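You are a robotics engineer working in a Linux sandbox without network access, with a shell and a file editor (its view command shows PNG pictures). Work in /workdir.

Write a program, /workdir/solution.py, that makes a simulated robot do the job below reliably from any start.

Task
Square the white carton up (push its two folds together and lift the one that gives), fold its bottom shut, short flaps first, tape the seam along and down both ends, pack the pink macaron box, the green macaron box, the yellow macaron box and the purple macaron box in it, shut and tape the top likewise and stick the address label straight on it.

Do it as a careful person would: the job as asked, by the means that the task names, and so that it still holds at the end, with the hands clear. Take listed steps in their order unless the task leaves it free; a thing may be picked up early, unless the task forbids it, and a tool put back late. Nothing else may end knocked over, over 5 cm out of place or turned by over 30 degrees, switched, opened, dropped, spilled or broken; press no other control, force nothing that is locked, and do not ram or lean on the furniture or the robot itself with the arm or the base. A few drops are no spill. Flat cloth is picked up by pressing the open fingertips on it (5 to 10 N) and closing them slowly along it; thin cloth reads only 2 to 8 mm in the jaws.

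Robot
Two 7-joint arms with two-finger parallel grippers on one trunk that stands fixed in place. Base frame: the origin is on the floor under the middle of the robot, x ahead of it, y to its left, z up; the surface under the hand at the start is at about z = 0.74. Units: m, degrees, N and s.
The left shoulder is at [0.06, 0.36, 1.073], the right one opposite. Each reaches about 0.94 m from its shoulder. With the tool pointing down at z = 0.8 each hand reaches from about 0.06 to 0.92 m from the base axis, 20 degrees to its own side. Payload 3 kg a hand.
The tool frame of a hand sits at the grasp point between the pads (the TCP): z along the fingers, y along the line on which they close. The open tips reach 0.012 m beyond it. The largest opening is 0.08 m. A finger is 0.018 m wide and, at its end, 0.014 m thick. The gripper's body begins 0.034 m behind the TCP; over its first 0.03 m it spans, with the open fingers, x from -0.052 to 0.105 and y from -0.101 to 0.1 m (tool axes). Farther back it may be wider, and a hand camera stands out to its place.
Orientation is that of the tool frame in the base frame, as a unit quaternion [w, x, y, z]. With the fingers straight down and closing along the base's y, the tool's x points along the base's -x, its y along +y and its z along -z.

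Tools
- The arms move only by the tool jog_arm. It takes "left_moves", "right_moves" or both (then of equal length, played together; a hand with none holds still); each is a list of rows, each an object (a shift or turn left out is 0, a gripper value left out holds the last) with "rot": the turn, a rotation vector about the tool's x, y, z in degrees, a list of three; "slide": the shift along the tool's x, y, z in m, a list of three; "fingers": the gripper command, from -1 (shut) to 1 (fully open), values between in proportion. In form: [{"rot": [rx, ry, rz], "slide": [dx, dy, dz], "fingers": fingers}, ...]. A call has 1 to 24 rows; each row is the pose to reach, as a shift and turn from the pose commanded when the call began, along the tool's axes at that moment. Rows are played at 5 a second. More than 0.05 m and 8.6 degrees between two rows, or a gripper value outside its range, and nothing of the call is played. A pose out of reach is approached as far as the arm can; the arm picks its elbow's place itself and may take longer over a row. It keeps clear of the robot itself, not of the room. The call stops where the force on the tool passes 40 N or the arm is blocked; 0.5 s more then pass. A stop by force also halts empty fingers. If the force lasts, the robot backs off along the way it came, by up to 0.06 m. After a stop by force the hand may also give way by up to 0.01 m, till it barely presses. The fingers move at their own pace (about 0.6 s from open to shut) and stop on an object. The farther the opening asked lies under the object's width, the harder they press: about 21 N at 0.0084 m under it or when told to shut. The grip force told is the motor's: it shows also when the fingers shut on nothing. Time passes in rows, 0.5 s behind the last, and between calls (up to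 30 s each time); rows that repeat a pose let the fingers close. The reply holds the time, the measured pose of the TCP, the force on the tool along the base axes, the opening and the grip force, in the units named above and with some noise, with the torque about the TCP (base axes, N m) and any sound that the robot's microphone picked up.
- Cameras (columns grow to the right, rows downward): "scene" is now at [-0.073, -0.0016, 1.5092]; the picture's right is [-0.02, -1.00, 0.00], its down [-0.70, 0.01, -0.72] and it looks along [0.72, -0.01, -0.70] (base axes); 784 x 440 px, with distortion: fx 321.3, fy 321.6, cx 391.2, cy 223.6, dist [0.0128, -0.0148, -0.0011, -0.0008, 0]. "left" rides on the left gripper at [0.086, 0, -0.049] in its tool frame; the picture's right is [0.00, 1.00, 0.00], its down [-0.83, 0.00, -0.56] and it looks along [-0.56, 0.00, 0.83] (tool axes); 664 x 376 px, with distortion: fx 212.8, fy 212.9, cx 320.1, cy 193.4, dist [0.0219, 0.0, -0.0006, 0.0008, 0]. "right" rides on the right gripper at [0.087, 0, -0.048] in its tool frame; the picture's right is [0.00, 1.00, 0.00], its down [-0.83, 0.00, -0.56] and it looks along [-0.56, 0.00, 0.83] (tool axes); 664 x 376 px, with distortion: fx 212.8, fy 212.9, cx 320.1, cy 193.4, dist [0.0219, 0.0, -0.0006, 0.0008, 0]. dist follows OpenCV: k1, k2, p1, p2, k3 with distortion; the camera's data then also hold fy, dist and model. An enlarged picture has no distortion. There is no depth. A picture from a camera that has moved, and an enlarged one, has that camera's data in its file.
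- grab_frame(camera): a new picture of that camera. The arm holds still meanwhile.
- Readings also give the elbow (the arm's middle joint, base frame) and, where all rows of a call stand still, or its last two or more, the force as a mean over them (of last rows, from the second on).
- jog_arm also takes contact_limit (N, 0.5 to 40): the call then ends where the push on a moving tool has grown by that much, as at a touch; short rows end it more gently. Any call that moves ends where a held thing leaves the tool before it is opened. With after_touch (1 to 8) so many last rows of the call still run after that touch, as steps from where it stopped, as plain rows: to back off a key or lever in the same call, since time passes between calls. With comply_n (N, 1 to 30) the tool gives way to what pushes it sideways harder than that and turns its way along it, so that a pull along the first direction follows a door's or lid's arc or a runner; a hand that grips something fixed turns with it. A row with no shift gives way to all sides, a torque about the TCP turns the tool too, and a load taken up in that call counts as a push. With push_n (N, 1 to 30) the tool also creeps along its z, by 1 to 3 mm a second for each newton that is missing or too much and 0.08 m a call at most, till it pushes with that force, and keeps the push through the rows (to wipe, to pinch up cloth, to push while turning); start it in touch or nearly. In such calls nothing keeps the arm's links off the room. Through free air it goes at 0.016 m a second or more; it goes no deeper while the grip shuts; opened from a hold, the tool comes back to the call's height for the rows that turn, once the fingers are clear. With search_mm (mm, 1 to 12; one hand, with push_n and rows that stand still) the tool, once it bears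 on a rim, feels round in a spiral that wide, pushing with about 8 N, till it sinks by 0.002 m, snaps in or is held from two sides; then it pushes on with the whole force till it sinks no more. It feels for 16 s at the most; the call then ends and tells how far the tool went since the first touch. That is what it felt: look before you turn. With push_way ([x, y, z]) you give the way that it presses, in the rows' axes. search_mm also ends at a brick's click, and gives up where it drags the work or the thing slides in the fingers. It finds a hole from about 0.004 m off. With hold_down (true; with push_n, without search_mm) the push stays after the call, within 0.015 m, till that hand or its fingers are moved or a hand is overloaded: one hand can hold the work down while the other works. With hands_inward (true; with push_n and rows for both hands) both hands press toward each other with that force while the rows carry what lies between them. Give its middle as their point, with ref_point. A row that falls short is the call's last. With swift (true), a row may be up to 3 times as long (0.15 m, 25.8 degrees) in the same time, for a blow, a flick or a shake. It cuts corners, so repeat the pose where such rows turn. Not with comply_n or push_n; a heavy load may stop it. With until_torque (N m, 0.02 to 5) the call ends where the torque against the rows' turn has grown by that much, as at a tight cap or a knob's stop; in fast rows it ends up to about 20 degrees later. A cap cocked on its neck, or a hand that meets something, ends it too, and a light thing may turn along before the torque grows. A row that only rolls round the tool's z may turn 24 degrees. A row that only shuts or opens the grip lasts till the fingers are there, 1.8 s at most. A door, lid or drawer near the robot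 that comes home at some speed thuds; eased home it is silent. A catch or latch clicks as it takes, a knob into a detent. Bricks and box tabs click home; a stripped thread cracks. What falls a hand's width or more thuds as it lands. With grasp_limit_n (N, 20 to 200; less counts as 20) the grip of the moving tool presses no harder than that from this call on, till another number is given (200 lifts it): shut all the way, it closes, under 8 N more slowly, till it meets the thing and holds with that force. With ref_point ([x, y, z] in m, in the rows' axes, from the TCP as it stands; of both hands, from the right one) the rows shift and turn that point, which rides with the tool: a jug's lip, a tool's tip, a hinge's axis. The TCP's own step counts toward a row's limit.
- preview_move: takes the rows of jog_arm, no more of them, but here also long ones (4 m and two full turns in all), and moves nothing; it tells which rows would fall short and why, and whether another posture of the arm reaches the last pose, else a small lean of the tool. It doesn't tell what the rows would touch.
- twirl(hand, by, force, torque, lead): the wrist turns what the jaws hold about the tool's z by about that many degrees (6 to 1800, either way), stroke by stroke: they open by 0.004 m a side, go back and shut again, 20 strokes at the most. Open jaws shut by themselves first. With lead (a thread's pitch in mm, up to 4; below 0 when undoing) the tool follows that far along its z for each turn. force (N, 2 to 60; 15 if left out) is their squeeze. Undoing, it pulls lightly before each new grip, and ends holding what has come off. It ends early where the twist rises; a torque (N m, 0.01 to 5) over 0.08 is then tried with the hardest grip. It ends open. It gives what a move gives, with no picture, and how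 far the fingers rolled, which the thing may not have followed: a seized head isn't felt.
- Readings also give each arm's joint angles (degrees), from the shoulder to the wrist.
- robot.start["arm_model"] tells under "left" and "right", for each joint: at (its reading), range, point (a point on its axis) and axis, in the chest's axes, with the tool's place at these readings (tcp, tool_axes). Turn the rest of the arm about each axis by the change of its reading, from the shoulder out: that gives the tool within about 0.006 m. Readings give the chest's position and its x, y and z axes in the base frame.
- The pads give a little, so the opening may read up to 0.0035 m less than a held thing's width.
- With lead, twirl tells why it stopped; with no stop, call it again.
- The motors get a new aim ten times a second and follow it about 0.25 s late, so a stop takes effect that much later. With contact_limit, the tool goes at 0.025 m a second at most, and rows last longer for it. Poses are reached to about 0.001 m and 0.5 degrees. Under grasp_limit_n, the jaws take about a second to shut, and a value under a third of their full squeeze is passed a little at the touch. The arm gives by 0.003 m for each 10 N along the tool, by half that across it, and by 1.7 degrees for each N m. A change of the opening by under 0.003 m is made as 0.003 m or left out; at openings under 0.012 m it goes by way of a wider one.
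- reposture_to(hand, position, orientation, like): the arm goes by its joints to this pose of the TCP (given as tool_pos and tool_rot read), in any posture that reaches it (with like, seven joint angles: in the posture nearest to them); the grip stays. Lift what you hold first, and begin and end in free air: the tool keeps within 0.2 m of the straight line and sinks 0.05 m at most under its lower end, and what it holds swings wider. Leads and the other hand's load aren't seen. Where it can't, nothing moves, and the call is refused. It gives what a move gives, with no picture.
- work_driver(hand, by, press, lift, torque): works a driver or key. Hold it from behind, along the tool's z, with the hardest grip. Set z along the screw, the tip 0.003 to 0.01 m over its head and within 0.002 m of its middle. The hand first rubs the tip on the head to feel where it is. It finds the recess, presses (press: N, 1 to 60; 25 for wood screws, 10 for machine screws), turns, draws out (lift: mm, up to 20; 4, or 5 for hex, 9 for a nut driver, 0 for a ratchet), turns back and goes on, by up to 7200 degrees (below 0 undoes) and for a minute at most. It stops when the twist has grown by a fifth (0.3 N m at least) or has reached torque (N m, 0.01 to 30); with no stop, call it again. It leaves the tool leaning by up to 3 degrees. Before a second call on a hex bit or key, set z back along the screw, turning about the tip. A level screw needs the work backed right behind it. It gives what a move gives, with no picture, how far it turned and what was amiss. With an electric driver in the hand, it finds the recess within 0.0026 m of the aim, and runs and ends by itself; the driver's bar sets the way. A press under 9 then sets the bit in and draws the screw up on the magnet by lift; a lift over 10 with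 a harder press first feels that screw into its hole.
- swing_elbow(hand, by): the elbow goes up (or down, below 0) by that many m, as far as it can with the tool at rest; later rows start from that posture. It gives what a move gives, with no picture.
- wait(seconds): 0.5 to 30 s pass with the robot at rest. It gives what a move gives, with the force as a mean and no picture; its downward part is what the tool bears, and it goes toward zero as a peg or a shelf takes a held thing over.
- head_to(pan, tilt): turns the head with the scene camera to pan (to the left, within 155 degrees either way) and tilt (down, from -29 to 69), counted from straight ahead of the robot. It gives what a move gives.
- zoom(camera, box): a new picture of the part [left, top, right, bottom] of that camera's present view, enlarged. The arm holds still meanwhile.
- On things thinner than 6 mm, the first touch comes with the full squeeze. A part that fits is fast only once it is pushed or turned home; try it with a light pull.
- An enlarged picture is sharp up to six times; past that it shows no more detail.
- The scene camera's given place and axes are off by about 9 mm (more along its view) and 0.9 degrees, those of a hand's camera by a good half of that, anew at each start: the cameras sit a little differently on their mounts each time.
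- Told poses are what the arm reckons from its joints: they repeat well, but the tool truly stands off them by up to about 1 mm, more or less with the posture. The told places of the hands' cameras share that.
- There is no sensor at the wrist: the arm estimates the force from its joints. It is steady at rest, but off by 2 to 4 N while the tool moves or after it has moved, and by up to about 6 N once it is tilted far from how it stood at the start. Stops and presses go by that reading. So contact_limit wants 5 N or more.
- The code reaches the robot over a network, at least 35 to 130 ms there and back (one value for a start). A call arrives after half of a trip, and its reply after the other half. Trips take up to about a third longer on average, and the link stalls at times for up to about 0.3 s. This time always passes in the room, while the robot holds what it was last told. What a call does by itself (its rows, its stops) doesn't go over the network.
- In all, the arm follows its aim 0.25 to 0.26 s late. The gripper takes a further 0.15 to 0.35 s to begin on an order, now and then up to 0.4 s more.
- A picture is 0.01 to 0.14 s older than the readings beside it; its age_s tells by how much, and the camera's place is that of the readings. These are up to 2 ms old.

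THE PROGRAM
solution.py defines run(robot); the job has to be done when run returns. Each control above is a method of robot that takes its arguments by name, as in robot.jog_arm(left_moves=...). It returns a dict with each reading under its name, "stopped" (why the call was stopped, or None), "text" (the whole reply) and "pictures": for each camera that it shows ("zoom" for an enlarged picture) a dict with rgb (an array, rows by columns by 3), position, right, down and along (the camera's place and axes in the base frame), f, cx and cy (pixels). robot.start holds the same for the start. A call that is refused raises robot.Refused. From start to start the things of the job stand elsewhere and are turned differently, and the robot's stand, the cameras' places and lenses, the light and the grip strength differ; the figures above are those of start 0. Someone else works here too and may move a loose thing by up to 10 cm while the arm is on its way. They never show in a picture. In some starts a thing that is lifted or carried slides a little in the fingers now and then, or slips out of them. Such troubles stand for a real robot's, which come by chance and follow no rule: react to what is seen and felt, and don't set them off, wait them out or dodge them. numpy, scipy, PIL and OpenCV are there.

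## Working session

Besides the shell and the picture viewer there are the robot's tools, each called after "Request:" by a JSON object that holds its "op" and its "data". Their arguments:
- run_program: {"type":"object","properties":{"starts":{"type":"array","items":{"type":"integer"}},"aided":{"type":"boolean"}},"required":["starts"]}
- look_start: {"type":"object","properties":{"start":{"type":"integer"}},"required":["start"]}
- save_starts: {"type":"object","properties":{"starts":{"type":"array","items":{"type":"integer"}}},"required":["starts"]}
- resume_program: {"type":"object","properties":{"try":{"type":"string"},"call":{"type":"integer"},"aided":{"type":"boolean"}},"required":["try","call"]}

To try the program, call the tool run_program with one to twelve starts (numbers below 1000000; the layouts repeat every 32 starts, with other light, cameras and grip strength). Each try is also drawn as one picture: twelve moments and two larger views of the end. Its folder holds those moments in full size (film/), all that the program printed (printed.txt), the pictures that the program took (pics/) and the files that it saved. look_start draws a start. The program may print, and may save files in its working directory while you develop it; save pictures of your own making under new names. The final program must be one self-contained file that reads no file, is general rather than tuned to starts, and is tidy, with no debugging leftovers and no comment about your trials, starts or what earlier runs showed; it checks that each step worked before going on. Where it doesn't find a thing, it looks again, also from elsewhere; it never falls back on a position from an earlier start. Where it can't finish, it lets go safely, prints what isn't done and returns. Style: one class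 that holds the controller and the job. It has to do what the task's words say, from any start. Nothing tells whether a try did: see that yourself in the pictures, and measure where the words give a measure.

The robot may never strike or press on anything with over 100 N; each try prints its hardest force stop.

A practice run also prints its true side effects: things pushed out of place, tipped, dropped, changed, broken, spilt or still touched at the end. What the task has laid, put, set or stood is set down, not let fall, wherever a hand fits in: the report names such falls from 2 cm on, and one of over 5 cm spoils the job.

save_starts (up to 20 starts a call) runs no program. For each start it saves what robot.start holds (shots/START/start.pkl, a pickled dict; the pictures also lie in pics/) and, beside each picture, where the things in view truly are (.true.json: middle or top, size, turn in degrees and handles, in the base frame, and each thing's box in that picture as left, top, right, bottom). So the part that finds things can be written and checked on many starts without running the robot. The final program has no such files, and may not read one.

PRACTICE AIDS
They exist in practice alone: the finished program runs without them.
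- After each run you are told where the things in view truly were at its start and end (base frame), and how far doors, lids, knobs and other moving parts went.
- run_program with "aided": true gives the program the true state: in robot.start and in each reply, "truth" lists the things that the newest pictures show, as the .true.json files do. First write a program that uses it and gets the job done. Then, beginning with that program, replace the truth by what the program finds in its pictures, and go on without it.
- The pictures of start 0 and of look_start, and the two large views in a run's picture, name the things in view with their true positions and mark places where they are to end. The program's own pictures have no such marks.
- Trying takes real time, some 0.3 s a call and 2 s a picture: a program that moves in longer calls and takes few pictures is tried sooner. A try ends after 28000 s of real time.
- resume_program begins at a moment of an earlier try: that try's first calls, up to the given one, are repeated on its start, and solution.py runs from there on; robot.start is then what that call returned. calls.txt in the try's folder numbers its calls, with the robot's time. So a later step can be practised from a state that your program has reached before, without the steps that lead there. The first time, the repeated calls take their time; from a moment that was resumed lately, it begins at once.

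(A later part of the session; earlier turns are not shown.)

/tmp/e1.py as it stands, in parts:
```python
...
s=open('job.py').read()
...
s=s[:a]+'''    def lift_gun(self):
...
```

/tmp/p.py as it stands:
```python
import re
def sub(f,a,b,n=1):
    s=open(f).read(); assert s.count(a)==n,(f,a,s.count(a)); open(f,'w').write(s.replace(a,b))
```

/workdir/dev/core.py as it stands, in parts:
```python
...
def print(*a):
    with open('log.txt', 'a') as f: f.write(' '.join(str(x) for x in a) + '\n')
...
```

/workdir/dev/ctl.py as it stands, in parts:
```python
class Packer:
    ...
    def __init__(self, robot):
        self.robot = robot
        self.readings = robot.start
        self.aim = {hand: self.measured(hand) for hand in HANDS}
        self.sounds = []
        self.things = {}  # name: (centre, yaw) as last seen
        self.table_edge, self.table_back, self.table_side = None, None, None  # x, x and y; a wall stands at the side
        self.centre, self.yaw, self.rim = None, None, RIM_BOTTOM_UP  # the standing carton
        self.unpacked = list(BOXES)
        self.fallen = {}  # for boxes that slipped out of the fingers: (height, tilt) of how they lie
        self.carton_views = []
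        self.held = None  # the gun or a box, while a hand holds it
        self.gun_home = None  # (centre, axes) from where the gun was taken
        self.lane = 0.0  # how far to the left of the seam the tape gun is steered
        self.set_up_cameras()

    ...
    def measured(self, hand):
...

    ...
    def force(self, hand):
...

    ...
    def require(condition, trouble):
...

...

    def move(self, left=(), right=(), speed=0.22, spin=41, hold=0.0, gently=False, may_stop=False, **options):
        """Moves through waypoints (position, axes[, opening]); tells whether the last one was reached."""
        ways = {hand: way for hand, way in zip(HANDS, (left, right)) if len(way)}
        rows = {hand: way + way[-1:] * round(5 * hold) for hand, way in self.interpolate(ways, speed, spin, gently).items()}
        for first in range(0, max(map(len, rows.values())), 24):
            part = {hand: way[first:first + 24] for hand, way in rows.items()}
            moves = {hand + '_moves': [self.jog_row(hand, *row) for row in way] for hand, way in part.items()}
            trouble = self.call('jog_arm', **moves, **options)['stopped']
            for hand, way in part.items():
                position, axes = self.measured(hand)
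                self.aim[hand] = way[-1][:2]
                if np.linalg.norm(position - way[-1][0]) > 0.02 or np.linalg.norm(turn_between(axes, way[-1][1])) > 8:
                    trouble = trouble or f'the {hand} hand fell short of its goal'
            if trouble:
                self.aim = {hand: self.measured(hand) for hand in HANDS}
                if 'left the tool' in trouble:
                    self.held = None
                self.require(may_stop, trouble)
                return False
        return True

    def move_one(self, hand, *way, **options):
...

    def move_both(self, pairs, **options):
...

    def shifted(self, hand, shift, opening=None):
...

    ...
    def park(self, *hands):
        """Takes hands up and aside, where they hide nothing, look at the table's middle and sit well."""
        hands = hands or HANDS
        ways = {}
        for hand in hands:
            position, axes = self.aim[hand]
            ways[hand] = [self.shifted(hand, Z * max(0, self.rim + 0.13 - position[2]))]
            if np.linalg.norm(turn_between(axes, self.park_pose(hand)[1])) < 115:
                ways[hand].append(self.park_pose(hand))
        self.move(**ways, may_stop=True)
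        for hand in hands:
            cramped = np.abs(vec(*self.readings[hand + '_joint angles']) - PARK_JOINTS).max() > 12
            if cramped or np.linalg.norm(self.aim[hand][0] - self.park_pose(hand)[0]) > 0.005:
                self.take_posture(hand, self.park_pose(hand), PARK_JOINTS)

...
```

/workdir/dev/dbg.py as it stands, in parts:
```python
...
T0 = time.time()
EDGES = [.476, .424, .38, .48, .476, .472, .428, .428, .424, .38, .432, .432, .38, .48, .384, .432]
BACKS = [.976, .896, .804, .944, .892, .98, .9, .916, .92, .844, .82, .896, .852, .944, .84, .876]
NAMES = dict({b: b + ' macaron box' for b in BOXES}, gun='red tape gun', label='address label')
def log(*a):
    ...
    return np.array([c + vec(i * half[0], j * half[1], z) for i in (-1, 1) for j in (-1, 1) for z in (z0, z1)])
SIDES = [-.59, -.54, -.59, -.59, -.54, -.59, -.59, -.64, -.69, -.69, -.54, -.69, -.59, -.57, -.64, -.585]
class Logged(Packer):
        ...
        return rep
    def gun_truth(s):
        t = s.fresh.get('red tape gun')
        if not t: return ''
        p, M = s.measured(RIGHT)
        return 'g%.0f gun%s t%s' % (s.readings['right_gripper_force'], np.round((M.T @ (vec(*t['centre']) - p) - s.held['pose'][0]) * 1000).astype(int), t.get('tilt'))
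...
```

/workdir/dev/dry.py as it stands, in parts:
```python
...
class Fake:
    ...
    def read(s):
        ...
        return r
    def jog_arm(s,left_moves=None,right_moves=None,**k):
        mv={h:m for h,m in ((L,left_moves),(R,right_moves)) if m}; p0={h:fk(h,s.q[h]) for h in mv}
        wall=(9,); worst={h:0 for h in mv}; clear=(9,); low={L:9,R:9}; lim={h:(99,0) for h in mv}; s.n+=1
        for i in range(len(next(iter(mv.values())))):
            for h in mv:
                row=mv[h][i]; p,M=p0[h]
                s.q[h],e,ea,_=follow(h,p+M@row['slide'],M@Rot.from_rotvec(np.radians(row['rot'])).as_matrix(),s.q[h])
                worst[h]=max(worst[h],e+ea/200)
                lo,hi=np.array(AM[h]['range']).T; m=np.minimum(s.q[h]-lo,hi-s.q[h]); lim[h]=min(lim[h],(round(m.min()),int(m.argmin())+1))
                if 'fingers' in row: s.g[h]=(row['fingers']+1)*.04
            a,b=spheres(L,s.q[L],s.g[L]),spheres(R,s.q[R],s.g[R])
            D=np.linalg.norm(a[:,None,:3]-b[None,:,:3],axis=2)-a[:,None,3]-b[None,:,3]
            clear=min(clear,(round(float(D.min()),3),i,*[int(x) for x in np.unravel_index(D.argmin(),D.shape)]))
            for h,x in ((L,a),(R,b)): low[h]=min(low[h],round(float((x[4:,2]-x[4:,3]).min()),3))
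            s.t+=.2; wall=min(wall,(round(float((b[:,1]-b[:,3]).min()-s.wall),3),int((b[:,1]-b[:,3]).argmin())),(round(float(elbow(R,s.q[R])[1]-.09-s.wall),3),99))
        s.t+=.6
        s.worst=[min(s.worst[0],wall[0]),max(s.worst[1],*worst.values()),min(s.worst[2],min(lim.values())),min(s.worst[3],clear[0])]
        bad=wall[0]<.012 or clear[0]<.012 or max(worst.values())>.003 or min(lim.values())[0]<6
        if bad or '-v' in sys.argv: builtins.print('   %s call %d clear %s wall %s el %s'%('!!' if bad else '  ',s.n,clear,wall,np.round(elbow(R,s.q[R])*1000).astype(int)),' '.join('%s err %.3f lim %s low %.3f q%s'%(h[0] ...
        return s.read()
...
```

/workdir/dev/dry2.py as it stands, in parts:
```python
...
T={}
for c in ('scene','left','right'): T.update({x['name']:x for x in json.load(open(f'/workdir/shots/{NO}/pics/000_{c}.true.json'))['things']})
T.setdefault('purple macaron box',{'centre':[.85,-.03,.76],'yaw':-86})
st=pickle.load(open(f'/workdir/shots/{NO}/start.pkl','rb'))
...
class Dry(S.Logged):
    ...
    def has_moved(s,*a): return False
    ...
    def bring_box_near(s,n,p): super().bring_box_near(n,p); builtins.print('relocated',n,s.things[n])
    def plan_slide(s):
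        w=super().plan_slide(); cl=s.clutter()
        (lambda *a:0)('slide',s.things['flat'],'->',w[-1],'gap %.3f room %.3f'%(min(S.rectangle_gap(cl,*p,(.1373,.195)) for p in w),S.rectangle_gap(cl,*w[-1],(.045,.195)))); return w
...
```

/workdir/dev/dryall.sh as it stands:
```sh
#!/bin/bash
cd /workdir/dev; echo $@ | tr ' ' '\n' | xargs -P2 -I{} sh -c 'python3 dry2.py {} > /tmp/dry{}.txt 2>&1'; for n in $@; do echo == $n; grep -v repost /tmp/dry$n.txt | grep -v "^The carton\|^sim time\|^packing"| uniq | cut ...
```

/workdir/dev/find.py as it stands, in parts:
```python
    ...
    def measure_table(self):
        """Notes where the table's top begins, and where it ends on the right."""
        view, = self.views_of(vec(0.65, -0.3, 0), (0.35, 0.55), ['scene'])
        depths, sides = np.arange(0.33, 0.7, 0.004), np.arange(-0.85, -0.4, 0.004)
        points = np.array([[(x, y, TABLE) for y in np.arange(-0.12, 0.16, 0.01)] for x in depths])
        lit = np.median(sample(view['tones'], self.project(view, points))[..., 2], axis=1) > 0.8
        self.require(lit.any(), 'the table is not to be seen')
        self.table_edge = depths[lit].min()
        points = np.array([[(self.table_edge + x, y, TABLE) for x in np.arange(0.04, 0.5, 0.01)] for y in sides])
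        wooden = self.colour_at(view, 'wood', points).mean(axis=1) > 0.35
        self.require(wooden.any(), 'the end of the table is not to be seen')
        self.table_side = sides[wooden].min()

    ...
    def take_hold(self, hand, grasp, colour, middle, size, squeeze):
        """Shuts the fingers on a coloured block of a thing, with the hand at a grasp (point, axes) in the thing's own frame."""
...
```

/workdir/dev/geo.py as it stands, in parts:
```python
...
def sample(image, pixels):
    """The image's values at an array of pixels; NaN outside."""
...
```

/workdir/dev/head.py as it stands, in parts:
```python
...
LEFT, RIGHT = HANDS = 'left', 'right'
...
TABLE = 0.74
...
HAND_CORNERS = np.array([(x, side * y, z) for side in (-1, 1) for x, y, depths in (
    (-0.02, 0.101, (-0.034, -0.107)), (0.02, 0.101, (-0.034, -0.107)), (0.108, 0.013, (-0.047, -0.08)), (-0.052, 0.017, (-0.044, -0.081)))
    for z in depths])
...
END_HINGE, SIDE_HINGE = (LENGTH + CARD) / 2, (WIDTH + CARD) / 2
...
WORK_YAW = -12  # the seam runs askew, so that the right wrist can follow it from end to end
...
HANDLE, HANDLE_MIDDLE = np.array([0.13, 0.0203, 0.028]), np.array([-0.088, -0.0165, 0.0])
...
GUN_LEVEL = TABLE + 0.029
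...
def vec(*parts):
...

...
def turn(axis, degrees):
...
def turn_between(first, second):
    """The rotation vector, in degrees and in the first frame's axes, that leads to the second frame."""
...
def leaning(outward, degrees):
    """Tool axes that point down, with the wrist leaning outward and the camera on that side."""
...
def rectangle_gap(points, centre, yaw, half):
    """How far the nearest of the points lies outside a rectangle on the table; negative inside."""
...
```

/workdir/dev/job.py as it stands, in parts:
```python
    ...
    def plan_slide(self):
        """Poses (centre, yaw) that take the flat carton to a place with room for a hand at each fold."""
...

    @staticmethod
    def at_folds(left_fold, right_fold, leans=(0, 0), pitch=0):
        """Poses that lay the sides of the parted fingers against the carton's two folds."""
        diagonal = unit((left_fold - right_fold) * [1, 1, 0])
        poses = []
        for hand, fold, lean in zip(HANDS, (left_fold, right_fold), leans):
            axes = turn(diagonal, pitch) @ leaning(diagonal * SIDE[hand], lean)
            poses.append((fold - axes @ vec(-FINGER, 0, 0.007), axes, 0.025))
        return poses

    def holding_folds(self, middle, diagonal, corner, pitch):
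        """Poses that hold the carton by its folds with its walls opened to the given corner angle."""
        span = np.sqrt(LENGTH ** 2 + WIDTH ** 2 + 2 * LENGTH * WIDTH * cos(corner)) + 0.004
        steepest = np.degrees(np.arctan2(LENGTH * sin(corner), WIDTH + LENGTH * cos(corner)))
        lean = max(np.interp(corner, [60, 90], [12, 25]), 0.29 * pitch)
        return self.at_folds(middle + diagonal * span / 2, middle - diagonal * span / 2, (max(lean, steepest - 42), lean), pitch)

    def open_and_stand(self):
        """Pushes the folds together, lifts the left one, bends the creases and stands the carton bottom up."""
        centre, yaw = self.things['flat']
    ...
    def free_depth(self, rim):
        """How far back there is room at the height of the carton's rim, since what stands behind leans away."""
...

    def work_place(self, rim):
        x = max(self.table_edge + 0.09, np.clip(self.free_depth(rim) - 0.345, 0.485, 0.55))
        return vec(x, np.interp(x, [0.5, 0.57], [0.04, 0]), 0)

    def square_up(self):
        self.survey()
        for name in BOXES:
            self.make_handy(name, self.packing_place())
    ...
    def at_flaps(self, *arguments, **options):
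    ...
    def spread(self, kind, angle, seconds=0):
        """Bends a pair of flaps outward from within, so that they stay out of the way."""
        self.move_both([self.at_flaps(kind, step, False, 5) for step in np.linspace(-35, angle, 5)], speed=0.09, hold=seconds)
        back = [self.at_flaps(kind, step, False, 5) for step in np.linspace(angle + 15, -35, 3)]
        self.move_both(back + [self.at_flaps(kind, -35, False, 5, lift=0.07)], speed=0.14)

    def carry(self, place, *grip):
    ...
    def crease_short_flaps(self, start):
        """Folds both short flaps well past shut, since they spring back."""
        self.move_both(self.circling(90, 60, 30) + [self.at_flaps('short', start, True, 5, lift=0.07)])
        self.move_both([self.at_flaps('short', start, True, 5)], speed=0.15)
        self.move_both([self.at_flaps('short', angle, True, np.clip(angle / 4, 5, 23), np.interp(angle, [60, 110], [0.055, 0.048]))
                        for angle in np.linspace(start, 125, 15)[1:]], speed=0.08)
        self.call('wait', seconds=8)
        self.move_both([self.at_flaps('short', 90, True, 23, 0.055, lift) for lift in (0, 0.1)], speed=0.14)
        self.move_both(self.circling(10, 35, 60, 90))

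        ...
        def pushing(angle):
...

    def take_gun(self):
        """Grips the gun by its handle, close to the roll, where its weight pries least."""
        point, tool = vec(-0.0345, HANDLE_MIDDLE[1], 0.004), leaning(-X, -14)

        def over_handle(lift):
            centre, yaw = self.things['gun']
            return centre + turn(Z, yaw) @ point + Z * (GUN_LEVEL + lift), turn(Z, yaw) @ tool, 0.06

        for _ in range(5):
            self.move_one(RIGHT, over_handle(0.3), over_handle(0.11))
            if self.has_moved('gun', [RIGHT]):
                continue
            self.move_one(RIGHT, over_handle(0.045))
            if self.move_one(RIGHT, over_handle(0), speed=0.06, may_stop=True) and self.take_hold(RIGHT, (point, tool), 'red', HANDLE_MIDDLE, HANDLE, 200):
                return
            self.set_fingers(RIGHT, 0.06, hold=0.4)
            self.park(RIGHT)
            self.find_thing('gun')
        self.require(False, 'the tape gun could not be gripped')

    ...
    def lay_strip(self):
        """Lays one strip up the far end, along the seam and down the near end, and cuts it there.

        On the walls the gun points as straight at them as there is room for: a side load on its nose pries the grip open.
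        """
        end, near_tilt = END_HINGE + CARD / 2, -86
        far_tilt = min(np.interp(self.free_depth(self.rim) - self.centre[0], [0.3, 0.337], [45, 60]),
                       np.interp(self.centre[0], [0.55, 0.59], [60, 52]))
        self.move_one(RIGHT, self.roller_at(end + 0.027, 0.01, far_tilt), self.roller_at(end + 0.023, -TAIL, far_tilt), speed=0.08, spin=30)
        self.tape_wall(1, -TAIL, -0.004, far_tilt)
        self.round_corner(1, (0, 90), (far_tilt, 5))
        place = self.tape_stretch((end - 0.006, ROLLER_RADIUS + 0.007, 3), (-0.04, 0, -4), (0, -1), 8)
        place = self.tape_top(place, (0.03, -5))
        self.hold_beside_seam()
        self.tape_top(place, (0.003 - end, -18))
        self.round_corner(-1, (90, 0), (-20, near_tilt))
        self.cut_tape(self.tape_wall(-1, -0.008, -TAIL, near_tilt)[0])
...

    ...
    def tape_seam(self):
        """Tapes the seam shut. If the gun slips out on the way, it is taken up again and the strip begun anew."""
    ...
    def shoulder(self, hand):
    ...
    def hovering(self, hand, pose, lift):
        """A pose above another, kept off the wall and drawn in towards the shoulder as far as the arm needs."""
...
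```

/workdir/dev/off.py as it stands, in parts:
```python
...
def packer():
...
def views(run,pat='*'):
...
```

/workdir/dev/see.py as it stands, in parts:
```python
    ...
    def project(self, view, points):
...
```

```bash
cd /workdir/dev; cat > /tmp/q.py <<'EOF'
exec(open('/tmp/p.py').read())
sub('find.py',"""        points = np.array([[(x, y, TABLE) for y in np.arange(-0.12, 0.16, 0.01)] for x in depths])
        lit = np.median(sample(view['tones'], self.project(view, points))[..., 2], axis=1) > 0.8
        self.require(lit.any(), 'the table is not to be seen')
        self.table_edge = depths[lit].min()
""","""        points = np.array([[(x, y, TABLE) for y in np.arange(-0.45, 0.2, 0.01)] for x in depths])
        brightness = np.nan_to_num(sample(view['tones'], self.project(view, points))[..., 2], nan=9)
        lights_up = np.quantile(brightness[4:] - brightness[:-4], 0.4, axis=1) > 0.15
        self.require(lights_up.any(), 'the table is not to be seen')
        self.table_edge = depths[4:][lights_up].min() + 0.004
""")
sub('find.py',"np.arange(0.33, 0.7, 0.004)","np.arange(0.28, 0.7, 0.004)")
sub('dbg.py',"EDGES = [.476, .424, .38, .48, .476, .472, .428, .428, .424, .38, .432, .432, .38, .48, .384, .432]","EDGES = [.496, .446, .396, .496, .496, .496, .446, .446, .446, .396, .446, .446, .396, .496, .396, .446, .496, .496, .446, .496, .346, .446, .446, .446, .446, .496]")
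sub('dbg.py',".944, .84, .876]",".944, .84, .876, .918, .988, .846, .948, .746, .846, .9, .9, .936, .9]")
sub('dbg.py',"-.64, -.585]","-.64, -.585, -.534, -.538, -.538, -.69, -.642, -.538, -.538, -.59, -.59, -.69]")
sub('dry.py',"""                s.q[h],e,ea,_=follow""","""                over=np.linalg.norm(p+M@row['slide']-.21*(M@Rot.from_rotvec(np.radians(row['rot'])).as_matrix())[:,2]-A(.06,.36 if h==L else -.36,1.073))-.796
                far[h]=max(far.get(h,-1),round(over,3))
                s.q[h],e,ea,_=follow""")
sub('dry.py',"wall=(9,); worst","far={}; wall=(9,); worst")
sub('dry.py',"        bad=wall[0]","        if max(far.values())>0: builtins.print('FAR',far)\n        bad=wall[0]")
EOF
python3 /tmp/q.py; cat > t35.py <<'EOF'
exec(open('off.py').read())
import glob
for run in sorted(glob.glob('../runs/041_start*'))+sorted(glob.glob('../runs/040_start*'))+sorted(glob.glob('../runs/039_start*')):
    r=run.split('/')[-1]
    v=[v for v in views(r,'0[12]*_scene*') if 'measure_table' in v['where']][0]; p=packer(); p.corrections=v['corrections']
    p.views_of=lambda *a:[v]; p.measure_table(); print(r,'%.3f %.3f'%(p.table_edge,p.table_side),end=' | ')
EOF
python3 t35.py; ./mk.py Logged; ./dryall.sh 16 17 20 0
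```

```text
041_start16 0.500 -0.534 | 041_start17 0.500 -0.538 | 041_start18 0.448 -0.538 | 041_start19 0.500 -0.690 | 041_start20 0.348 -0.642 | 041_start21 0.448 -0.538 | 041_start22 0.448 -0.538 | 041_start23 0.448 -0.590 | 041_start24 0.452 -0.590 | 041_start25 0.500 -0.690 | 040_start33 0.452 -0.538 | 040_start35 0.500 -0.590 | 040_start36 0.500 -0.538 | 040_start37 0.500 -0.586 | 040_start38 0.448 -0.590 | 040_start41 0.400 -0.690 | 040_start47 0.448 -0.590 | 040_start74 0.452 -0.538 | 040_start77 0.500 -0.590 | 039_start0 0.504 -0.590 | 039_start11 0.448 -0.690 | 039_start12 0.400 -0.590 | 039_start14 0.400 -0.638 | 039_start34 0.400 -0.590 | 039_start39 0.448 -0.638 | 039_start45 0.500 -0.590 | 039_start8 0.448 -0.690 | == 16
drawn pink [-0.0034 -0.0248  0.    ]
5 crease_short_flaps:935<fold_top:981 FAR {'left': np.float64(-0.19), 'right': np.float64(0.014)}
   !! call 183 clear (0.108, 16, 23, 30) wall (0.096, 99) el [ 361 -234 1084] l err 0.000 lim (26, 4) low 0.956 q[ 27  -4  18 148  -3  31  35] r err 0.004 lim (14, 4) low 0.955 q[24 74 -5 20  7 90 34]
5 crease_short_flaps:936<fold_top:981 FAR {'left': np.float64(-0.354), 'right': np.float64(0.008)}
5 crease_short_flaps:937<fold_top:981 FAR {'left': np.float64(-0.271), 'right': np.float64(0.001)}
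   !! call 185 clear (0.055, 14, 14, 16) wall (0.181, 99) el [ 375 -275 1053] l err 0.000 lim (26, 4) low 0.839 q[ 43  23 -10 132 -51   6  72] r err 0.076 lim (1, 4) low 0.852 q[ 29  90 -77   7  91 11
== 17
5 crease_short_flaps:935<fold_top:981 FAR {'left': np.float64(-0.19), 'right': np.float64(0.014)}
   !! call 177 clear (0.108, 16, 23, 30) wall (0.096, 99) el [ 362 -235 1083] l err 0.000 lim (26, 4) low 0.956 q[ 43  -4   1 148  -5  31  37] r err 0.004 lim (14, 4) low 0.955 q[24 74 -7 20 10 90 34]
5 crease_short_flaps:936<fold_top:981 FAR {'left': np.float64(-0.354), 'right': np.float64(0.008)}
5 crease_short_flaps:937<fold_top:981 FAR {'left': np.float64(-0.271), 'right': np.float64(0.001)}
   !! call 179 clear (0.055, 14, 14, 16) wall (0.185, 99) el [ 375 -275 1053] l err 0.000 lim (26, 4) low 0.839 q[ 56  24 -21 134 -32   3  58] r err 0.076 lim (1, 4) low 0.852 q[ 29  90 -77   7  91 11
5 park:361<let_go:1476 FAR {'left': np.float64(-0.247), 'right': np.float64(0.002)}
== 20
== 0
5 crease_short_flaps:935<fold_top:981 FAR {'left': np.float64(-0.19), 'right': np.float64(0.014)}
   !! call 178 clear (0.11, 16, 23, 30) wall (0.137, 99) el [ 363 -237 1082] l err 0.000 lim (26, 4) low 0.956 q[ 33  -4  12 148  -4  31  36] r err 0.005 lim (14, 4) low 0.955 q[ 26  74 -14  20  17  9
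5 crease_short_flaps:936<fold_top:981 FAR {'left': np.float64(-0.354), 'right': np.float64(0.008)}
5 crease_short_flaps:937<fold_top:981 FAR {'left': np.float64(-0.271), 'right': np.float64(0.001)}
   !! call 180 clear (0.055, 14, 14, 16) wall (0.236, 99) el [ 375 -276 1053] l err 0.000 lim (26, 4) low 0.839 q[ 48  23 -15 133 -45   5  68] r err 0.076 lim (1, 4) low 0.852 q[ 29  90 -77   7  91 11
5 park:361<let_go:1476 FAR {'left': np.float64(-0.247), 'right': np.float64(0.001)}
```

```bash
cd /workdir/dev; cat > /tmp/q.py <<'EOF'
exec(open('/tmp/p.py').read())
sub('job.py',"""    def work_place(self, rim):
        x = max(self.table_edge + 0.09, np.clip(self.free_depth(rim) - 0.345, 0.485, 0.55))
        return vec(x, np.interp(x, [0.5, 0.57], [0.04, 0]), 0)
""","""    def work_place(self, rim):
        \"\"\"Where both arms reach all of the carton, with room behind it for the gun and beside it for the hand that takes the gun.\"\"\"
        x = max(self.table_edge + 0.085, np.clip(self.free_depth(rim) - 0.345, 0.485, 0.55))
        place, (position, axes, _) = vec(x, np.interp(x, [0.5, 0.57], [0.04, 0]), 0), self.over_handle(0)
        room = rectangle_gap(position + HAND_CORNERS @ axes.T, place, WORK_YAW, (1, SIDE_HINGE))
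        return place + Y * max(0, 0.022 - room)
""")
sub('job.py',"""    def take_gun(self):
        \"\"\"Grips the gun by its handle, close to the roll, where its weight pries least.\"\"\"
        point, tool = vec(-0.0345, HANDLE_MIDDLE[1], 0.004), leaning(-X, -14)

        def over_handle(lift):
            centre, yaw = self.things['gun']
            return centre + turn(Z, yaw) @ point + Z * (GUN_LEVEL + lift), turn(Z, yaw) @ tool, 0.06

        for _ in range(5):
            self.move_one(RIGHT, over_handle(0.3), over_handle(0.11))
            if self.has_moved('gun', [RIGHT]):
                continue
            self.move_one(RIGHT, over_handle(0.045))
            if self.move_one(RIGHT, over_handle(0), speed=0.06, may_stop=True) and self.take_hold(RIGHT, (point, tool), 'red', HANDLE_MIDDLE, HANDLE, 200):
                return
""","""    @staticmethod
    def gun_grasp():
        \"\"\"Where the hand takes the gun, in the gun's own frame: by its handle, close to the roll, where its weight pries least.\"\"\"
        return vec(-0.0345, HANDLE_MIDDLE[1], 0.004), leaning(-X, -14)

    def over_handle(self, lift):
        (centre, yaw), (point, tool) = self.things['gun'], self.gun_grasp()
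        return centre + turn(Z, yaw) @ point + Z * (GUN_LEVEL + lift), turn(Z, yaw) @ tool, 0.06

    def take_gun(self):
        for _ in range(5):
            self.move_one(RIGHT, self.over_handle(0.3), self.over_handle(0.11))
            if self.has_moved('gun', [RIGHT]):
                continue
            self.move_one(RIGHT, self.over_handle(0.045))
            if (self.move_one(RIGHT, self.over_handle(0), speed=0.06, may_stop=True)
                    and self.take_hold(RIGHT, self.gun_grasp(), 'red', HANDLE_MIDDLE, HANDLE, 200)):
                return
""")
sub('job.py',"""        self.move_both([self.at_flaps(kind, step, False, 5) for step in np.linspace(-35, angle, 5)], speed=0.09, hold=seconds)
        back = [self.at_flaps(kind, step, False, 5) for step in np.linspace(angle + 15, -35, 3)]
        self.move_both(back + [self.at_flaps(kind, -35, False, 5, lift=0.07)], speed=0.14)
""","""        lean = 5 if kind == 'long' else -5
        self.move_both([self.at_flaps(kind, step, False, lean) for step in np.linspace(-35, angle, 5)], speed=0.09, hold=seconds)
        back = [self.at_flaps(kind, step, False, lean) for step in np.linspace(angle + 15, -35, 3)]
        self.move_both(back + [self.at_flaps(kind, -35, False, lean, lift=0.07)], speed=0.14)
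""")
sub('job.py',"""[self.at_flaps('short', start, True, 5, lift=0.07)])
        self.move_both([self.at_flaps('short', start, True, 5)], speed=0.15)
        self.move_both([self.at_flaps('short', angle, True, np.clip(angle / 4, 5, 23), np""","""[self.at_flaps('short', start, True, -6, lift=0.07)])
        self.move_both([self.at_flaps('short', start, True, -6)], speed=0.15)
        self.move_both([self.at_flaps('short', angle, True, np.clip(angle / 4, -6, 23), np""")
sub('dbg.py',"EDGES = [.496, .446, .396, .496, .496, .496, .446, .446, .446, .396, .446, .446, .396, .496, .396, .446, .496, .496, .446, .496, .346, .446, .446, .446, .446, .496]","EDGES = [.5, .45, .4, .5, .5, .5, .45, .45, .45, .4, .45, .45, .4, .5, .4, .45, .5, .5, .45, .5, .35, .45, .45, .45, .45, .5]")
sub('dry2.py',"    def plan_slide(s):","    def tape_seam(s): builtins.print('taping at',s.centre); super().tape_seam()\n    def plan_slide(s):")
sub('dry.py',"builtins.print('FAR',far)","builtins.print('FAR',{h:float(f) for h,f in far.items()})")
EOF
python3 /tmp/q.py; ./mk.py Logged; time ./dryall.sh 16 17 21 0 20 19; grep -h "taping at\|packing" /tmp/dry{16,17,21}.txt
```

```text
== 16
drawn pink [-0.0034 -0.0248  0.    ]
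taping at [0.585  0.0373 0.    ]
== 17
taping at [0.585  0.0282 0.    ]
== 21
taping at [0.5403 0.0409 0.    ]
taping at [0.535  0.0421 0.    ]
== 0
taping at [0.585 0.    0.   ]
== 20
taping at [0.485 0.04  0.   ]
== 19
taping at [0.585 0.    0.   ]
4 spread:918<spread_top:1204 !! call 121 clear (0.011, 2, 21, 28) wall (0.364, 99) el [ 316 -236 1233] l err 0.000 lim (48, 4) low 0.883 q[ 44  21   5 126   2  38  35] r err 0.000 lim (53, 2) low 0.88
4 spread:920<spread_top:1204 !! call 123 clear (0.011, 4, 21, 28) wall (0.361, 99) el [ 265 -251 1303] l err 0.000 lim (48, 4) low 0.896 q[ 43  11   4 116   2  57  33] r err 0.000 lim (54, 2) low 0.89
taping at [0.585 0.    0.   ]
packing place [0.585  0.0373 0.    ] [0.157, 0.142, 0.206, 0.132] 0.077
packing place [0.585  0.0373 0.    ] [0.132, 0.142, 0.206, 0.132] 0.077
packing place [0.585  0.0373 0.    ] [0.132, 0.142, 0.206, 0.132] 0.077
packing place [0.585  0.0373 0.    ] [0.132, 0.142, 0.206, 0.132] 0.077
taping at [0.585  0.0373 0.    ]
packing place [0.585  0.0373 0.    ] [0.132, 0.142, 0.206, 0.132] 0.077
taping at [0.585  0.0373 0.    ]
packing place [0.585  0.0282 0.    ] [0.238, 0.181, 0.134, 0.151] 0.075
packing place [0.585  0.0282 0.    ] [0.238, 0.181, 0.134, 0.151] 0.075
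packing place [0.585  0.0282 0.    ] [0.238, 0.181, 0.134, 0.151] 0.075
packing place [0.585  0.0282 0.    ] [0.238, 0.181, 0.134, 0.151] 0.075
taping at [0.585  0.0282 0.    ]
packing place [0.585  0.0282 0.    ] [0.238, 0.181, 0.134, 0.151] 0.075
taping at [0.585  0.0282 0.    ]
packing place [0.535  0.0421 0.    ] [0.073, 0.142, 0.168, 0.191] 0.09
packing place [0.535  0.0421 0.    ] [0.073, 0.142, 0.168, 0.191] 0.09
packing place [0.535  0.0421 0.    ] [0.073, 0.142, 0.168, 0.191] 0.09
packing place [0.535  0.0421 0.    ] [0.073, 0.142, 0.168, 0.191] 0.09
taping at [0.5403 0.0409 0.    ]
packing place [0.535  0.0421 0.    ] [0.073, 0.142, 0.168, 0.191] 0.09
taping at [0.535  0.0421 0.    ]
real	0m21.587s
user	0m41.972s
sys	0m0.248s
```

```bash
cd /workdir/dev; cat > /tmp/q.py <<'EOF'
exec(open('/tmp/p.py').read())
sub('job.py',"""        lean = 5 if kind == 'long' else -5
        self.move_both([self.at_flaps(kind, step, False, lean) for step in np.linspace(-35, angle, 5)], speed=0.09, hold=seconds)
        back = [self.at_flaps(kind, step, False, lean) for step in np.linspace(angle + 15, -35, 3)]
        self.move_both(back + [self.at_flaps(kind, -35, False, lean, lift=0.07)], speed=0.14)
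""","""        def pushing(step, lift=0.0):
            return self.at_flaps(kind, step, False, 12 + step / 5, lift=lift)

        self.move_both([*map(pushing, np.linspace(-35, angle, 5))], speed=0.09, hold=seconds)
        self.move_both([*map(pushing, np.linspace(angle + 15, -35, 3)), pushing(-35, 0.07)], speed=0.14)
""")
sub('ctl.py',"""                position, axes = self.measured(hand)
                self.aim[hand] = way[-1][:2]
                if np.linalg.norm(position - way[-1][0]) > 0.02 or np.linalg.norm(turn_between(axes, way[-1][1])) > 8:
                    trouble = trouble or f'the {hand} hand fell short of its goal'
""","""                if not self.note_arrival(hand, *way[-1][:2]):
                    trouble = trouble or f'the {hand} hand fell short of its goal'
""")
sub('ctl.py',"""    def move(self, left""","""    def note_arrival(self, hand, position, axes):
        \"\"\"Keeps the aim true where the arm stayed behind it by more than it gives; tells whether it came near enough.\"\"\"
        reached = self.measured(hand)
        lag = np.linalg.norm(reached[0] - position)
        self.aim[hand] = reached if lag > 0.006 + 0.0005 * np.linalg.norm(self.force(hand)) else (position, axes)
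        return lag < 0.03 and np.linalg.norm(turn_between(reached[1], axes)) < 8

    def move(self, left""")
sub('dbg.py',"    def gun_truth(s):","""    def note_arrival(s, hand, position, axes):
        ok = super().note_arrival(hand, position, axes); lag = s.measured(hand)[0] - position
        if np.linalg.norm(lag) > .003 + .0004 * np.linalg.norm(s.force(hand)): log('  LAG', hand, np.round(lag * 1000), 'F%.0f' % np.linalg.norm(s.force(hand)), 'resync' * (s.aim[hand][0] is not position))
        return ok
    def gun_truth(s):""")
EOF
python3 /tmp/q.py; ./mk.py Logged; cat dry3.py; time ./dryall.sh $(seq 0 25) | grep -v "taping at"
```

```text
"""taping only: dry3.py x rim(B/T) far [-v] [y=..] [yaw=..]"""
import sys; ARG=sys.argv[1:]; sys.argv=[sys.argv[0],'0']+[a for a in ARG if a=='-v']
exec(open('/workdir/dev/dry2.py').read().split("f=F2(")[0])
def tape(x,rim,y=.04,yaw=-12,gun=(.66,-.25,0),far=60,quiet=True,q3=0):
    f=F2({h:np.array(S.PARK_JOINTS,float) for h in (L,R)}); f.start['truth']=list(T.values())
    for h in (L,R): f.q[h]=ik(h,*S.Packer.park_pose(h)[:2],f.q[h],it=100)[0]
    f.q[R]=ik(R,*S.Packer.park_pose(R)[:2],f.q[R]+[-q3,0,q3,0,0,0,0],it=100)[0]
    f.start.update(f.read()); P=Dry(f); P.stage='2'; P.rim={'B':S.RIM_BOTTOM_UP,'T':S.RIM_UPRIGHT}[rim]; P.centre=S.vec(x,y,0); P.yaw=yaw
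    P.things={'gun':(S.vec(*gun[:2],0),gun[2])}; P.table_side=-.54; P.free_depth=lambda r:x+(.342 if far==60 else .319)
    import io,contextlib
    try:
        with contextlib.redirect_stdout(io.StringIO() if quiet else sys.stdout): P.tape_seam()
    except RuntimeError as e: builtins.print('ERR',e)
    return f.worst
if __name__=='__main__':
    kw={k:eval(v) for k,v in (a.split('=') for a in ARG if '=' in a)}
    if ARG[0]=='all':
        for x in (.475,.485,.5,.53,.56,.58):
            builtins.print(x,*['%s wall %.3f err %.3f lim %s clear %.3f |'%(r,*tape(x,r,**kw)) for r in 'BT'])
    else: builtins.print(tape(float(ARG[0]),ARG[1],quiet=False,**kw))
== 0
== 1
drawn pink [0.0176 0.0177 0.    ]
== 2
== 3
== 4
== 5
drawn purple [-0.1067 -0.0549  0.    ]
== 6
== 7
drawn purple [-0.0276  0.0289  0.    ]
== 8
== 9
== 10
relocated purple (array([ 0.78, -0.38,  0.  ]), -86.0)
== 11
== 12
== 13
drawn pink [-0.0317  0.0244  0.    ]
drawn purple [-0.0249  0.0018  0.    ]
== 14
== 15
0 park:366<carry_box:1305 FAR {'right': 0.011}
   !! call 23 clear (0.476, 13, 24, 26) wall (0.059, 4) el [ 342 -359 1237] r err 0.273 lim (10, 4) low 0.888 q[  17   62 -103   16  100  141  -88]
relocated purple (array([ 0.78, -0.46,  0.  ]), -150.0)
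== 16
drawn pink [-0.0034 -0.0248  0.    ]
== 17
== 18
== 19
== 20
== 21
== 22
== 23
== 24
== 25
Traceback (most recent call last):
  File "/workdir/dev/dry2.py", line 59, in <module>
    Dry(f).run(); builtins.print('sim time',round(f.t))
    ~~~~~~~~~~^^
  File "/workdir/solution.py", line 1503, in run
    step()
real	1m33.685s
user	2m58.846s
sys	0m1.322s
```

```bash
cd /workdir/dev; tail -8 /tmp/dry25.txt; cat > /tmp/q.py <<'EOF'
exec(open('/tmp/p.py').read())
sub('ctl.py',"""            ways[hand] = [self.shifted(hand, Z * max(0, self.rim + 0.13 - position[2]))]
""","""            ways[hand] = [self.hovering(hand, self.shifted(hand, 0), max(0, self.rim + 0.13 - position[2]))]
""")
sub('ctl.py',"self.table_side = None, None, None  #","self.table_side = None, None, -1.0  #")
EOF
python3 /tmp/q.py; ./mk.py Logged; ./dryall.sh 15 10; for a in "0.6 B y=.037" "0.6 T y=.037" ".585 B y=.037" ".585 T y=.037" ".6 T y=0" ".47 B" ".47 T"; do python3 dry3.py $a 'gun=(.678,-.175,3)' | grep -v "repost\|taping at" | cut -c1-200; done
```

```text
    ~~~~~~~~~~~^^
  File "/workdir/dev/dry2.py", line 40, in survey
    if not s.things: s.things={n:s.true_thing(n) for n in [*S.NAMES,'flat']}
                                 ~~~~~~~~~~~~^^^
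  File "/workdir/solution.py", line 1608, in true_thing
    t = T[NAMES[name]]
        ~^^^^^^^^^^^^^
KeyError: 'red tape gun'
== 15
relocated purple (array([ 0.78, -0.46,  0.  ]), -150.0)
taping at [0.55   0.0114 0.    ]
taping at [0.535 0.02  0.   ]
== 10
relocated purple (array([ 0.78, -0.38,  0.  ]), -86.0)
taping at [0.55   0.0157 0.    ]
[0.053, np.float64(2.0159304194029187e-06), (10, 7), 0.025]
2 lay_strip:1118<use_gun:1149 !! call 12 clear (0.145, 12, 5, 29) wall (0.157, 99) el [ 375 -285 1028] r err 0.008 lim (10, 7) low 0.787 q[ 13  83   0  36 118  64 104]
2 roll_tape:1052<feel_for_carton:45 !! call 13 clear (0.142, 0, 4, 29) wall (0.173, 99) el [ 366 -287  985] r err 0.004 lim (8, 2) low 0.786 q[ 15  91  -5  23 120  62 110]
2 roll_tape:1052<feel_for_carton:45 !! call 14 clear (0.133, 1, 4, 28) wall (0.17, 99) el [ 352 -284  947] r err 0.006 lim (1, 2) low 0.786 q[ 14  98   2  11 111  59 114]
2 roll_tape:1052<tape_stretch:1082 !! call 15 clear (0.11, 10, 5, 29) wall (0.175, 99) el [ 345 -240  969] r err 0.011 lim (0, 2) low 0.786 q[ 12  99  47   7  64  55 118]
2 roll_tape:1052<round_corner:1107 !! call 16 clear (0.107, 6, 5, 29) wall (0.201, 99) el [ 353 -237  997] r err 0.095 lim (0, 7) low 0.830 q[12 94 48  7 61 67 88]
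ERR the right hand fell short of its goal
[0.05, np.float64(0.09523044143152498), (0, 2), 0.107]
[0.054, np.float64(2.2639473353398867e-06), (13, 7), 0.025]
[0.051, np.float64(2.634804806971023e-06), (16, 7), 0.025]
[0.042, np.float64(2.732127515056044e-06), (14, 7), 0.025]
[0.061, np.float64(1.8903324393312415e-06), (7, 5), 0.025]
[0.058, np.float64(0.0002590374513819025), (11, 4), 0.025]
```

```bash
cd /workdir/dev; cat > /tmp/q.py <<'EOF'
exec(open('/tmp/p.py').read())
sub('job.py',"np.interp(self.centre[0], [0.55, 0.59], [60, 52]))","np.interp(np.linalg.norm((self.centre - self.shoulder(RIGHT))[:2]), [0.615, 0.67], [60, 45]))")
sub('dry2.py',"T.setdefault('purple","T.setdefault('red tape gun',{'centre':[.67,-.325,.77],'yaw':2}); T.setdefault('purple")
EOF
python3 /tmp/q.py; ./mk.py Logged; for a in "0.6 B y=.037" "0.6 T y=.037" ".61 T y=.037" ".585 B y=.037" ".585 T y=.037" ".6 T y=0" ".61 T y=0"  ".61 B y=0" ".55 T y=.04" ".57 T y=.04" ".57 B y=.04"; do echo $a; python3 dry3.py $a 'gun=(.678,-.175,3)' | grep -v "repost\|taping at" | cut -c1-200; done; ./dryall.sh 25
```

```text
0.6 B y=.037
[0.053, np.float64(2.0159304194029187e-06), (19, 7), 0.025]
0.6 T y=.037
[0.05, np.float64(2.0624673170264114e-06), (19, 2), 0.025]
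.61 T y=.037
2 lay_strip:1118<use_gun:1149 !! call 12 clear (0.139, 12, 4, 28) wall (0.159, 99) el [ 366 -286  987] r err 0.004 lim (8, 2) low 0.809 q[ 14  91  -3  22 118  63 104]
2 roll_tape:1052<feel_for_carton:45 !! call 14 clear (0.129, 1, 4, 28) wall (0.171, 99) el [ 350 -284  944] r err 0.004 lim (0, 2) low 0.809 q[ 14  99   3   9 110  60 109]
2 roll_tape:1052<tape_stretch:1082 !! call 15 clear (0.104, 10, 5, 29) wall (0.176, 99) el [ 347 -227  992] r err 0.009 lim (0, 2) low 0.809 q[ 11  99  67   7  43  56 114]
2 roll_tape:1052<round_corner:1107 !! call 16 clear (0.105, 0, 5, 29) wall (0.223, 99) el [ 352 -236  996] r err 0.109 lim (0, 2) low 0.856 q[12 93 45  6 64 71 81]
ERR the right hand fell short of its goal
[0.05, np.float64(0.10892312485476449), (0, 2), 0.104]
.585 B y=.037
[0.054, np.float64(2.2639473353398867e-06), (19, 4), 0.025]
.585 T y=.037
[0.051, np.float64(2.634804806971023e-06), (22, 4), 0.025]
.6 T y=0
[0.042, np.float64(1.600762636986255e-06), (16, 7), 0.025]
.61 T y=0
[0.041, np.float64(0.00015082672531010726), (10, 2), 0.025]
.61 B y=0
[0.045, np.float64(1.4577971224608573e-06), (13, 7), 0.025]
.55 T y=.04
[0.053, np.float64(4.785385932350055e-06), (19, 4), 0.025]
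.57 T y=.04
[0.052, np.float64(3.475336056533137e-06), (21, 4), 0.025]
.57 B y=.04
[0.055, np.float64(2.455809977245476e-06), (18, 4), 0.025]
== 25
Traceback (most recent call last):
  File "/workdir/dev/dry2.py", line 59, in <module>
    Dry(f).run(); builtins.print('sim time',round(f.t))
    ~~~^^^
  File "/workdir/solution.py", line 1531, in __init__
    s.note(robot.start)
```

```bash
cd /workdir/dev; sed -i "s/T.setdefault('red tape gun',{/T.setdefault('red tape gun',{'name':'red tape gun',/" dry2.py; ./dryall.sh 25; cd ../runs; for n in 18 19 20 21 22 23 24 25; do echo "== $n"; grep "=== stage" 041_start$n/log.txt | awk '{printf "%s ", $7}'; echo; grep "STOP\|thud\|False\|share tape\|stripe" 041_start$n/log.txt | grep -v "sight label" | sed 's/STOP stopped in row [0-9]* ([a-z]* hand): the//; s/|.*//' | cut -c1-170 | sed ':a;N;$!ba;s/\n  share tape/ /g'; done
```

```text
== 25
taping at [0.585 0.    0.   ]
== 18
t=0 t=105 t=191 t=329 t=359 t=530 t=603 t=738 t=793 
  share tape 0.963  0.979  0.964  0.978
  stripe -0.3237549374995581 0.50 [-1. -8.] ([0.564, 0.137, 0.973], np.float64(-0.2956658658836204), 31)
  stripe 0.24225293665071135 0.89 [-3. -0.] ([0.546, 0.055, 0.855], np.float64(0.3632611847880156), 0)
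== 19
t=0 t=90 t=176 t=311 t=340 t=533 t=604 t=738 t=789 
  share tape 0.964  0.992
#255 t464 lower_into_carton:1376<<lambda>:1386 R[618 -86 798] F[2 2 2] o46  force on the tool changed by as much as was asked; the commanded pose now l yellow[1 0 22] t20
#273 t493 lower_into_carton:1376<<lambda>:1386 R[573 -68 831] F[2 1 4] o46  force on the tool changed by as much as was asked; the commanded pose now l purple[1 1 25] t17
#281 t509 lower_into_carton:1376<<lambda>:1386 R[572 -68 831] F[2 3 2] o46  force on the tool changed by as much as was asked; the commanded pose now l purple[0 0 24] t16
#289 t525 lower_into_carton:1376<<lambda>:1386 R[573 -68 831] F[2 1 3] o46  force on the tool changed by as much as was asked; the commanded pose now l purple[0 0 24] t16
#397 t727 put_down:722<use_gun:1137 R[686 -369 774] F[0 1 0] o22 T[-0.1 0.2 -0. ] g31 gun[0 1 2] t0  force on the tool changed by as much as was asked; the commanded pose  0.979  0.997
  stripe -0.6339034056355608 0.49 [-5. -1.] ([0.614, 0.114, 0.974], np.float64(-0.6948157651559512), 30)
  stripe 0.662419376752073 0.91 [-5. -1.] ([0.599, 0.033, 0.855], np.float64(0.23643906452184638), 0)
== 20
t=0 t=88 t=178 t=310 t=337 t=505 t=578 t=711 t=765 
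  share tape 0.958  0.987  0.971  0.988
  stripe 0.8449935413625571 0.60 [-4. -1.] ([0.51, 0.156, 0.976], np.float64(0.343261266752549), 31)
  stripe -1.044436235425323 0.91 [-5.  0.] ([0.495, 0.072, 0.855], np.float64(-0.752325732625124), 0)
== 21
t=0 t=92 t=176 t=487 t=514 t=735 t=805 t=1129 t=1180 
  share tape 0.000  0.000
#169 t329 put_down:722<use_gun:1137 l F[-2 0 7] R[633 -198 773] F[-1 1 -3] o22 T[-0.1 0.1 0.2] g31 gun[0 1 0] t0  force on the tool changed by as much as was asked; the c  0.000  0.921  0.982
  sight yellow ['right'] False 0.26 moved [0 0] err [-1 -1] 1
  sight yellow ['right'] False 0.26 moved [0 0] err [-2 -1] 0
  sight yellow ['right'] False 0.26 moved [0 0] err [-2 -1] -0
  carton False 0.50 [  3  90  93  92 115] moved [0 0] 0 err [1 0] -0.6  0.000
  carton False 0.44 [  3  90  97  87 116] moved [0 0] 0 err [1 0] -0.5  0.921  0.969
  stripe 0.09489580982338452 0.40 [-4. 14.] ([0.558, 0.138, 0.975], np.float64(0.308182573883812), 31)
  stripe -0.17415900221922342 0.89 [-6.  1.] ([0.542, 0.054, 0.855], np.float64(0.41851005789334295), 0)
== 22
t=0 t=100 t=183 t=317 t=343 t=511 t=584 t=762 t=814 
#168 t309 put_down:722<use_gun:1137 R[629 -220 773] F[0 1 -1] o22 T[-0.3 0.1 0.2] g41 gun[0 0 1] t0  force on the tool changed by as much as was asked; the commanded pose  0.966  0.985
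#429 t753 put_down:722<use_gun:1137 R[630 -218 773] F[-1 2 -1] o22 T[-0.3 -0. 0. ] g41 gun[-2 1 2] t0  force on the tool changed by as much as was asked; the commanded po  0.972  0.989
  stripe 0.6316472030243947 0.49 [1. 2.] ([0.582, 0.13, 0.974], np.float64(0.022998635645052445), 30)
  stripe -0.7436980823761932 0.91 [-3.  1.] ([0.565, 0.047, 0.855], np.float64(-1.0271282672016042), 0)
== 23
t=0 t=98 t=181 t=312 t=339 t=499 t=569 t=713 t=763 
  share tape 0.978  0.995
#396 t704 put_down:722<use_gun:1137 R[632 -266 773] F[1 0 -4] o22 T[-0. 0.4 -0.1] g43 gun[-1 2 4] t0  force on the tool changed by as much as was asked; the commanded pos  0.979  0.997
  stripe 0.5352049098006795 0.46 [-3.  9.] ([0.576, 0.128, 0.973], np.float64(0.09373529916405232), 31)
  stripe -0.6104349612497266 0.90 [-5. -1.] ([0.561, 0.045, 0.855], np.float64(-0.7994496972580265), 0)
== 24
t=0 t=98 t=181 t=320 t=347 t=511 t=583 t=717 t=770 
  share tape 0.965  0.989  0.967  0.976
  stripe -0.25343444347816835 0.46 [-4.  3.] ([0.577, 0.128, 0.973], np.float64(-0.8233674123734716), 31)
  stripe 0.17573440609377577 0.90 [-5.  0.] ([0.56, 0.045, 0.855], np.float64(0.2886315559391761), 0)
== 25
t=0 t=100 t=184 t=320 t=347 t=517 t=589 t=722 t=773 
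  share tape 0.968  0.991
#390 t712 put_down:722<use_gun:1137 R[635 -342 773] F[0 -1 -2] o22 T[0.1 0.4 -0. ] g28 gun[0 0 0] t0  force on the tool changed by as much as was asked; the commanded pos  0.974  0.999
  stripe 0.34422980145699 0.45 [-2. 12.] ([0.609, 0.117, 0.974], np.float64(0.020938249730235725), 30)
  stripe -0.7516019557934062 0.89 [-5.  2.] ([0.593, 0.033, 0.855], np.float64(-0.9226536163301802), 0)
```

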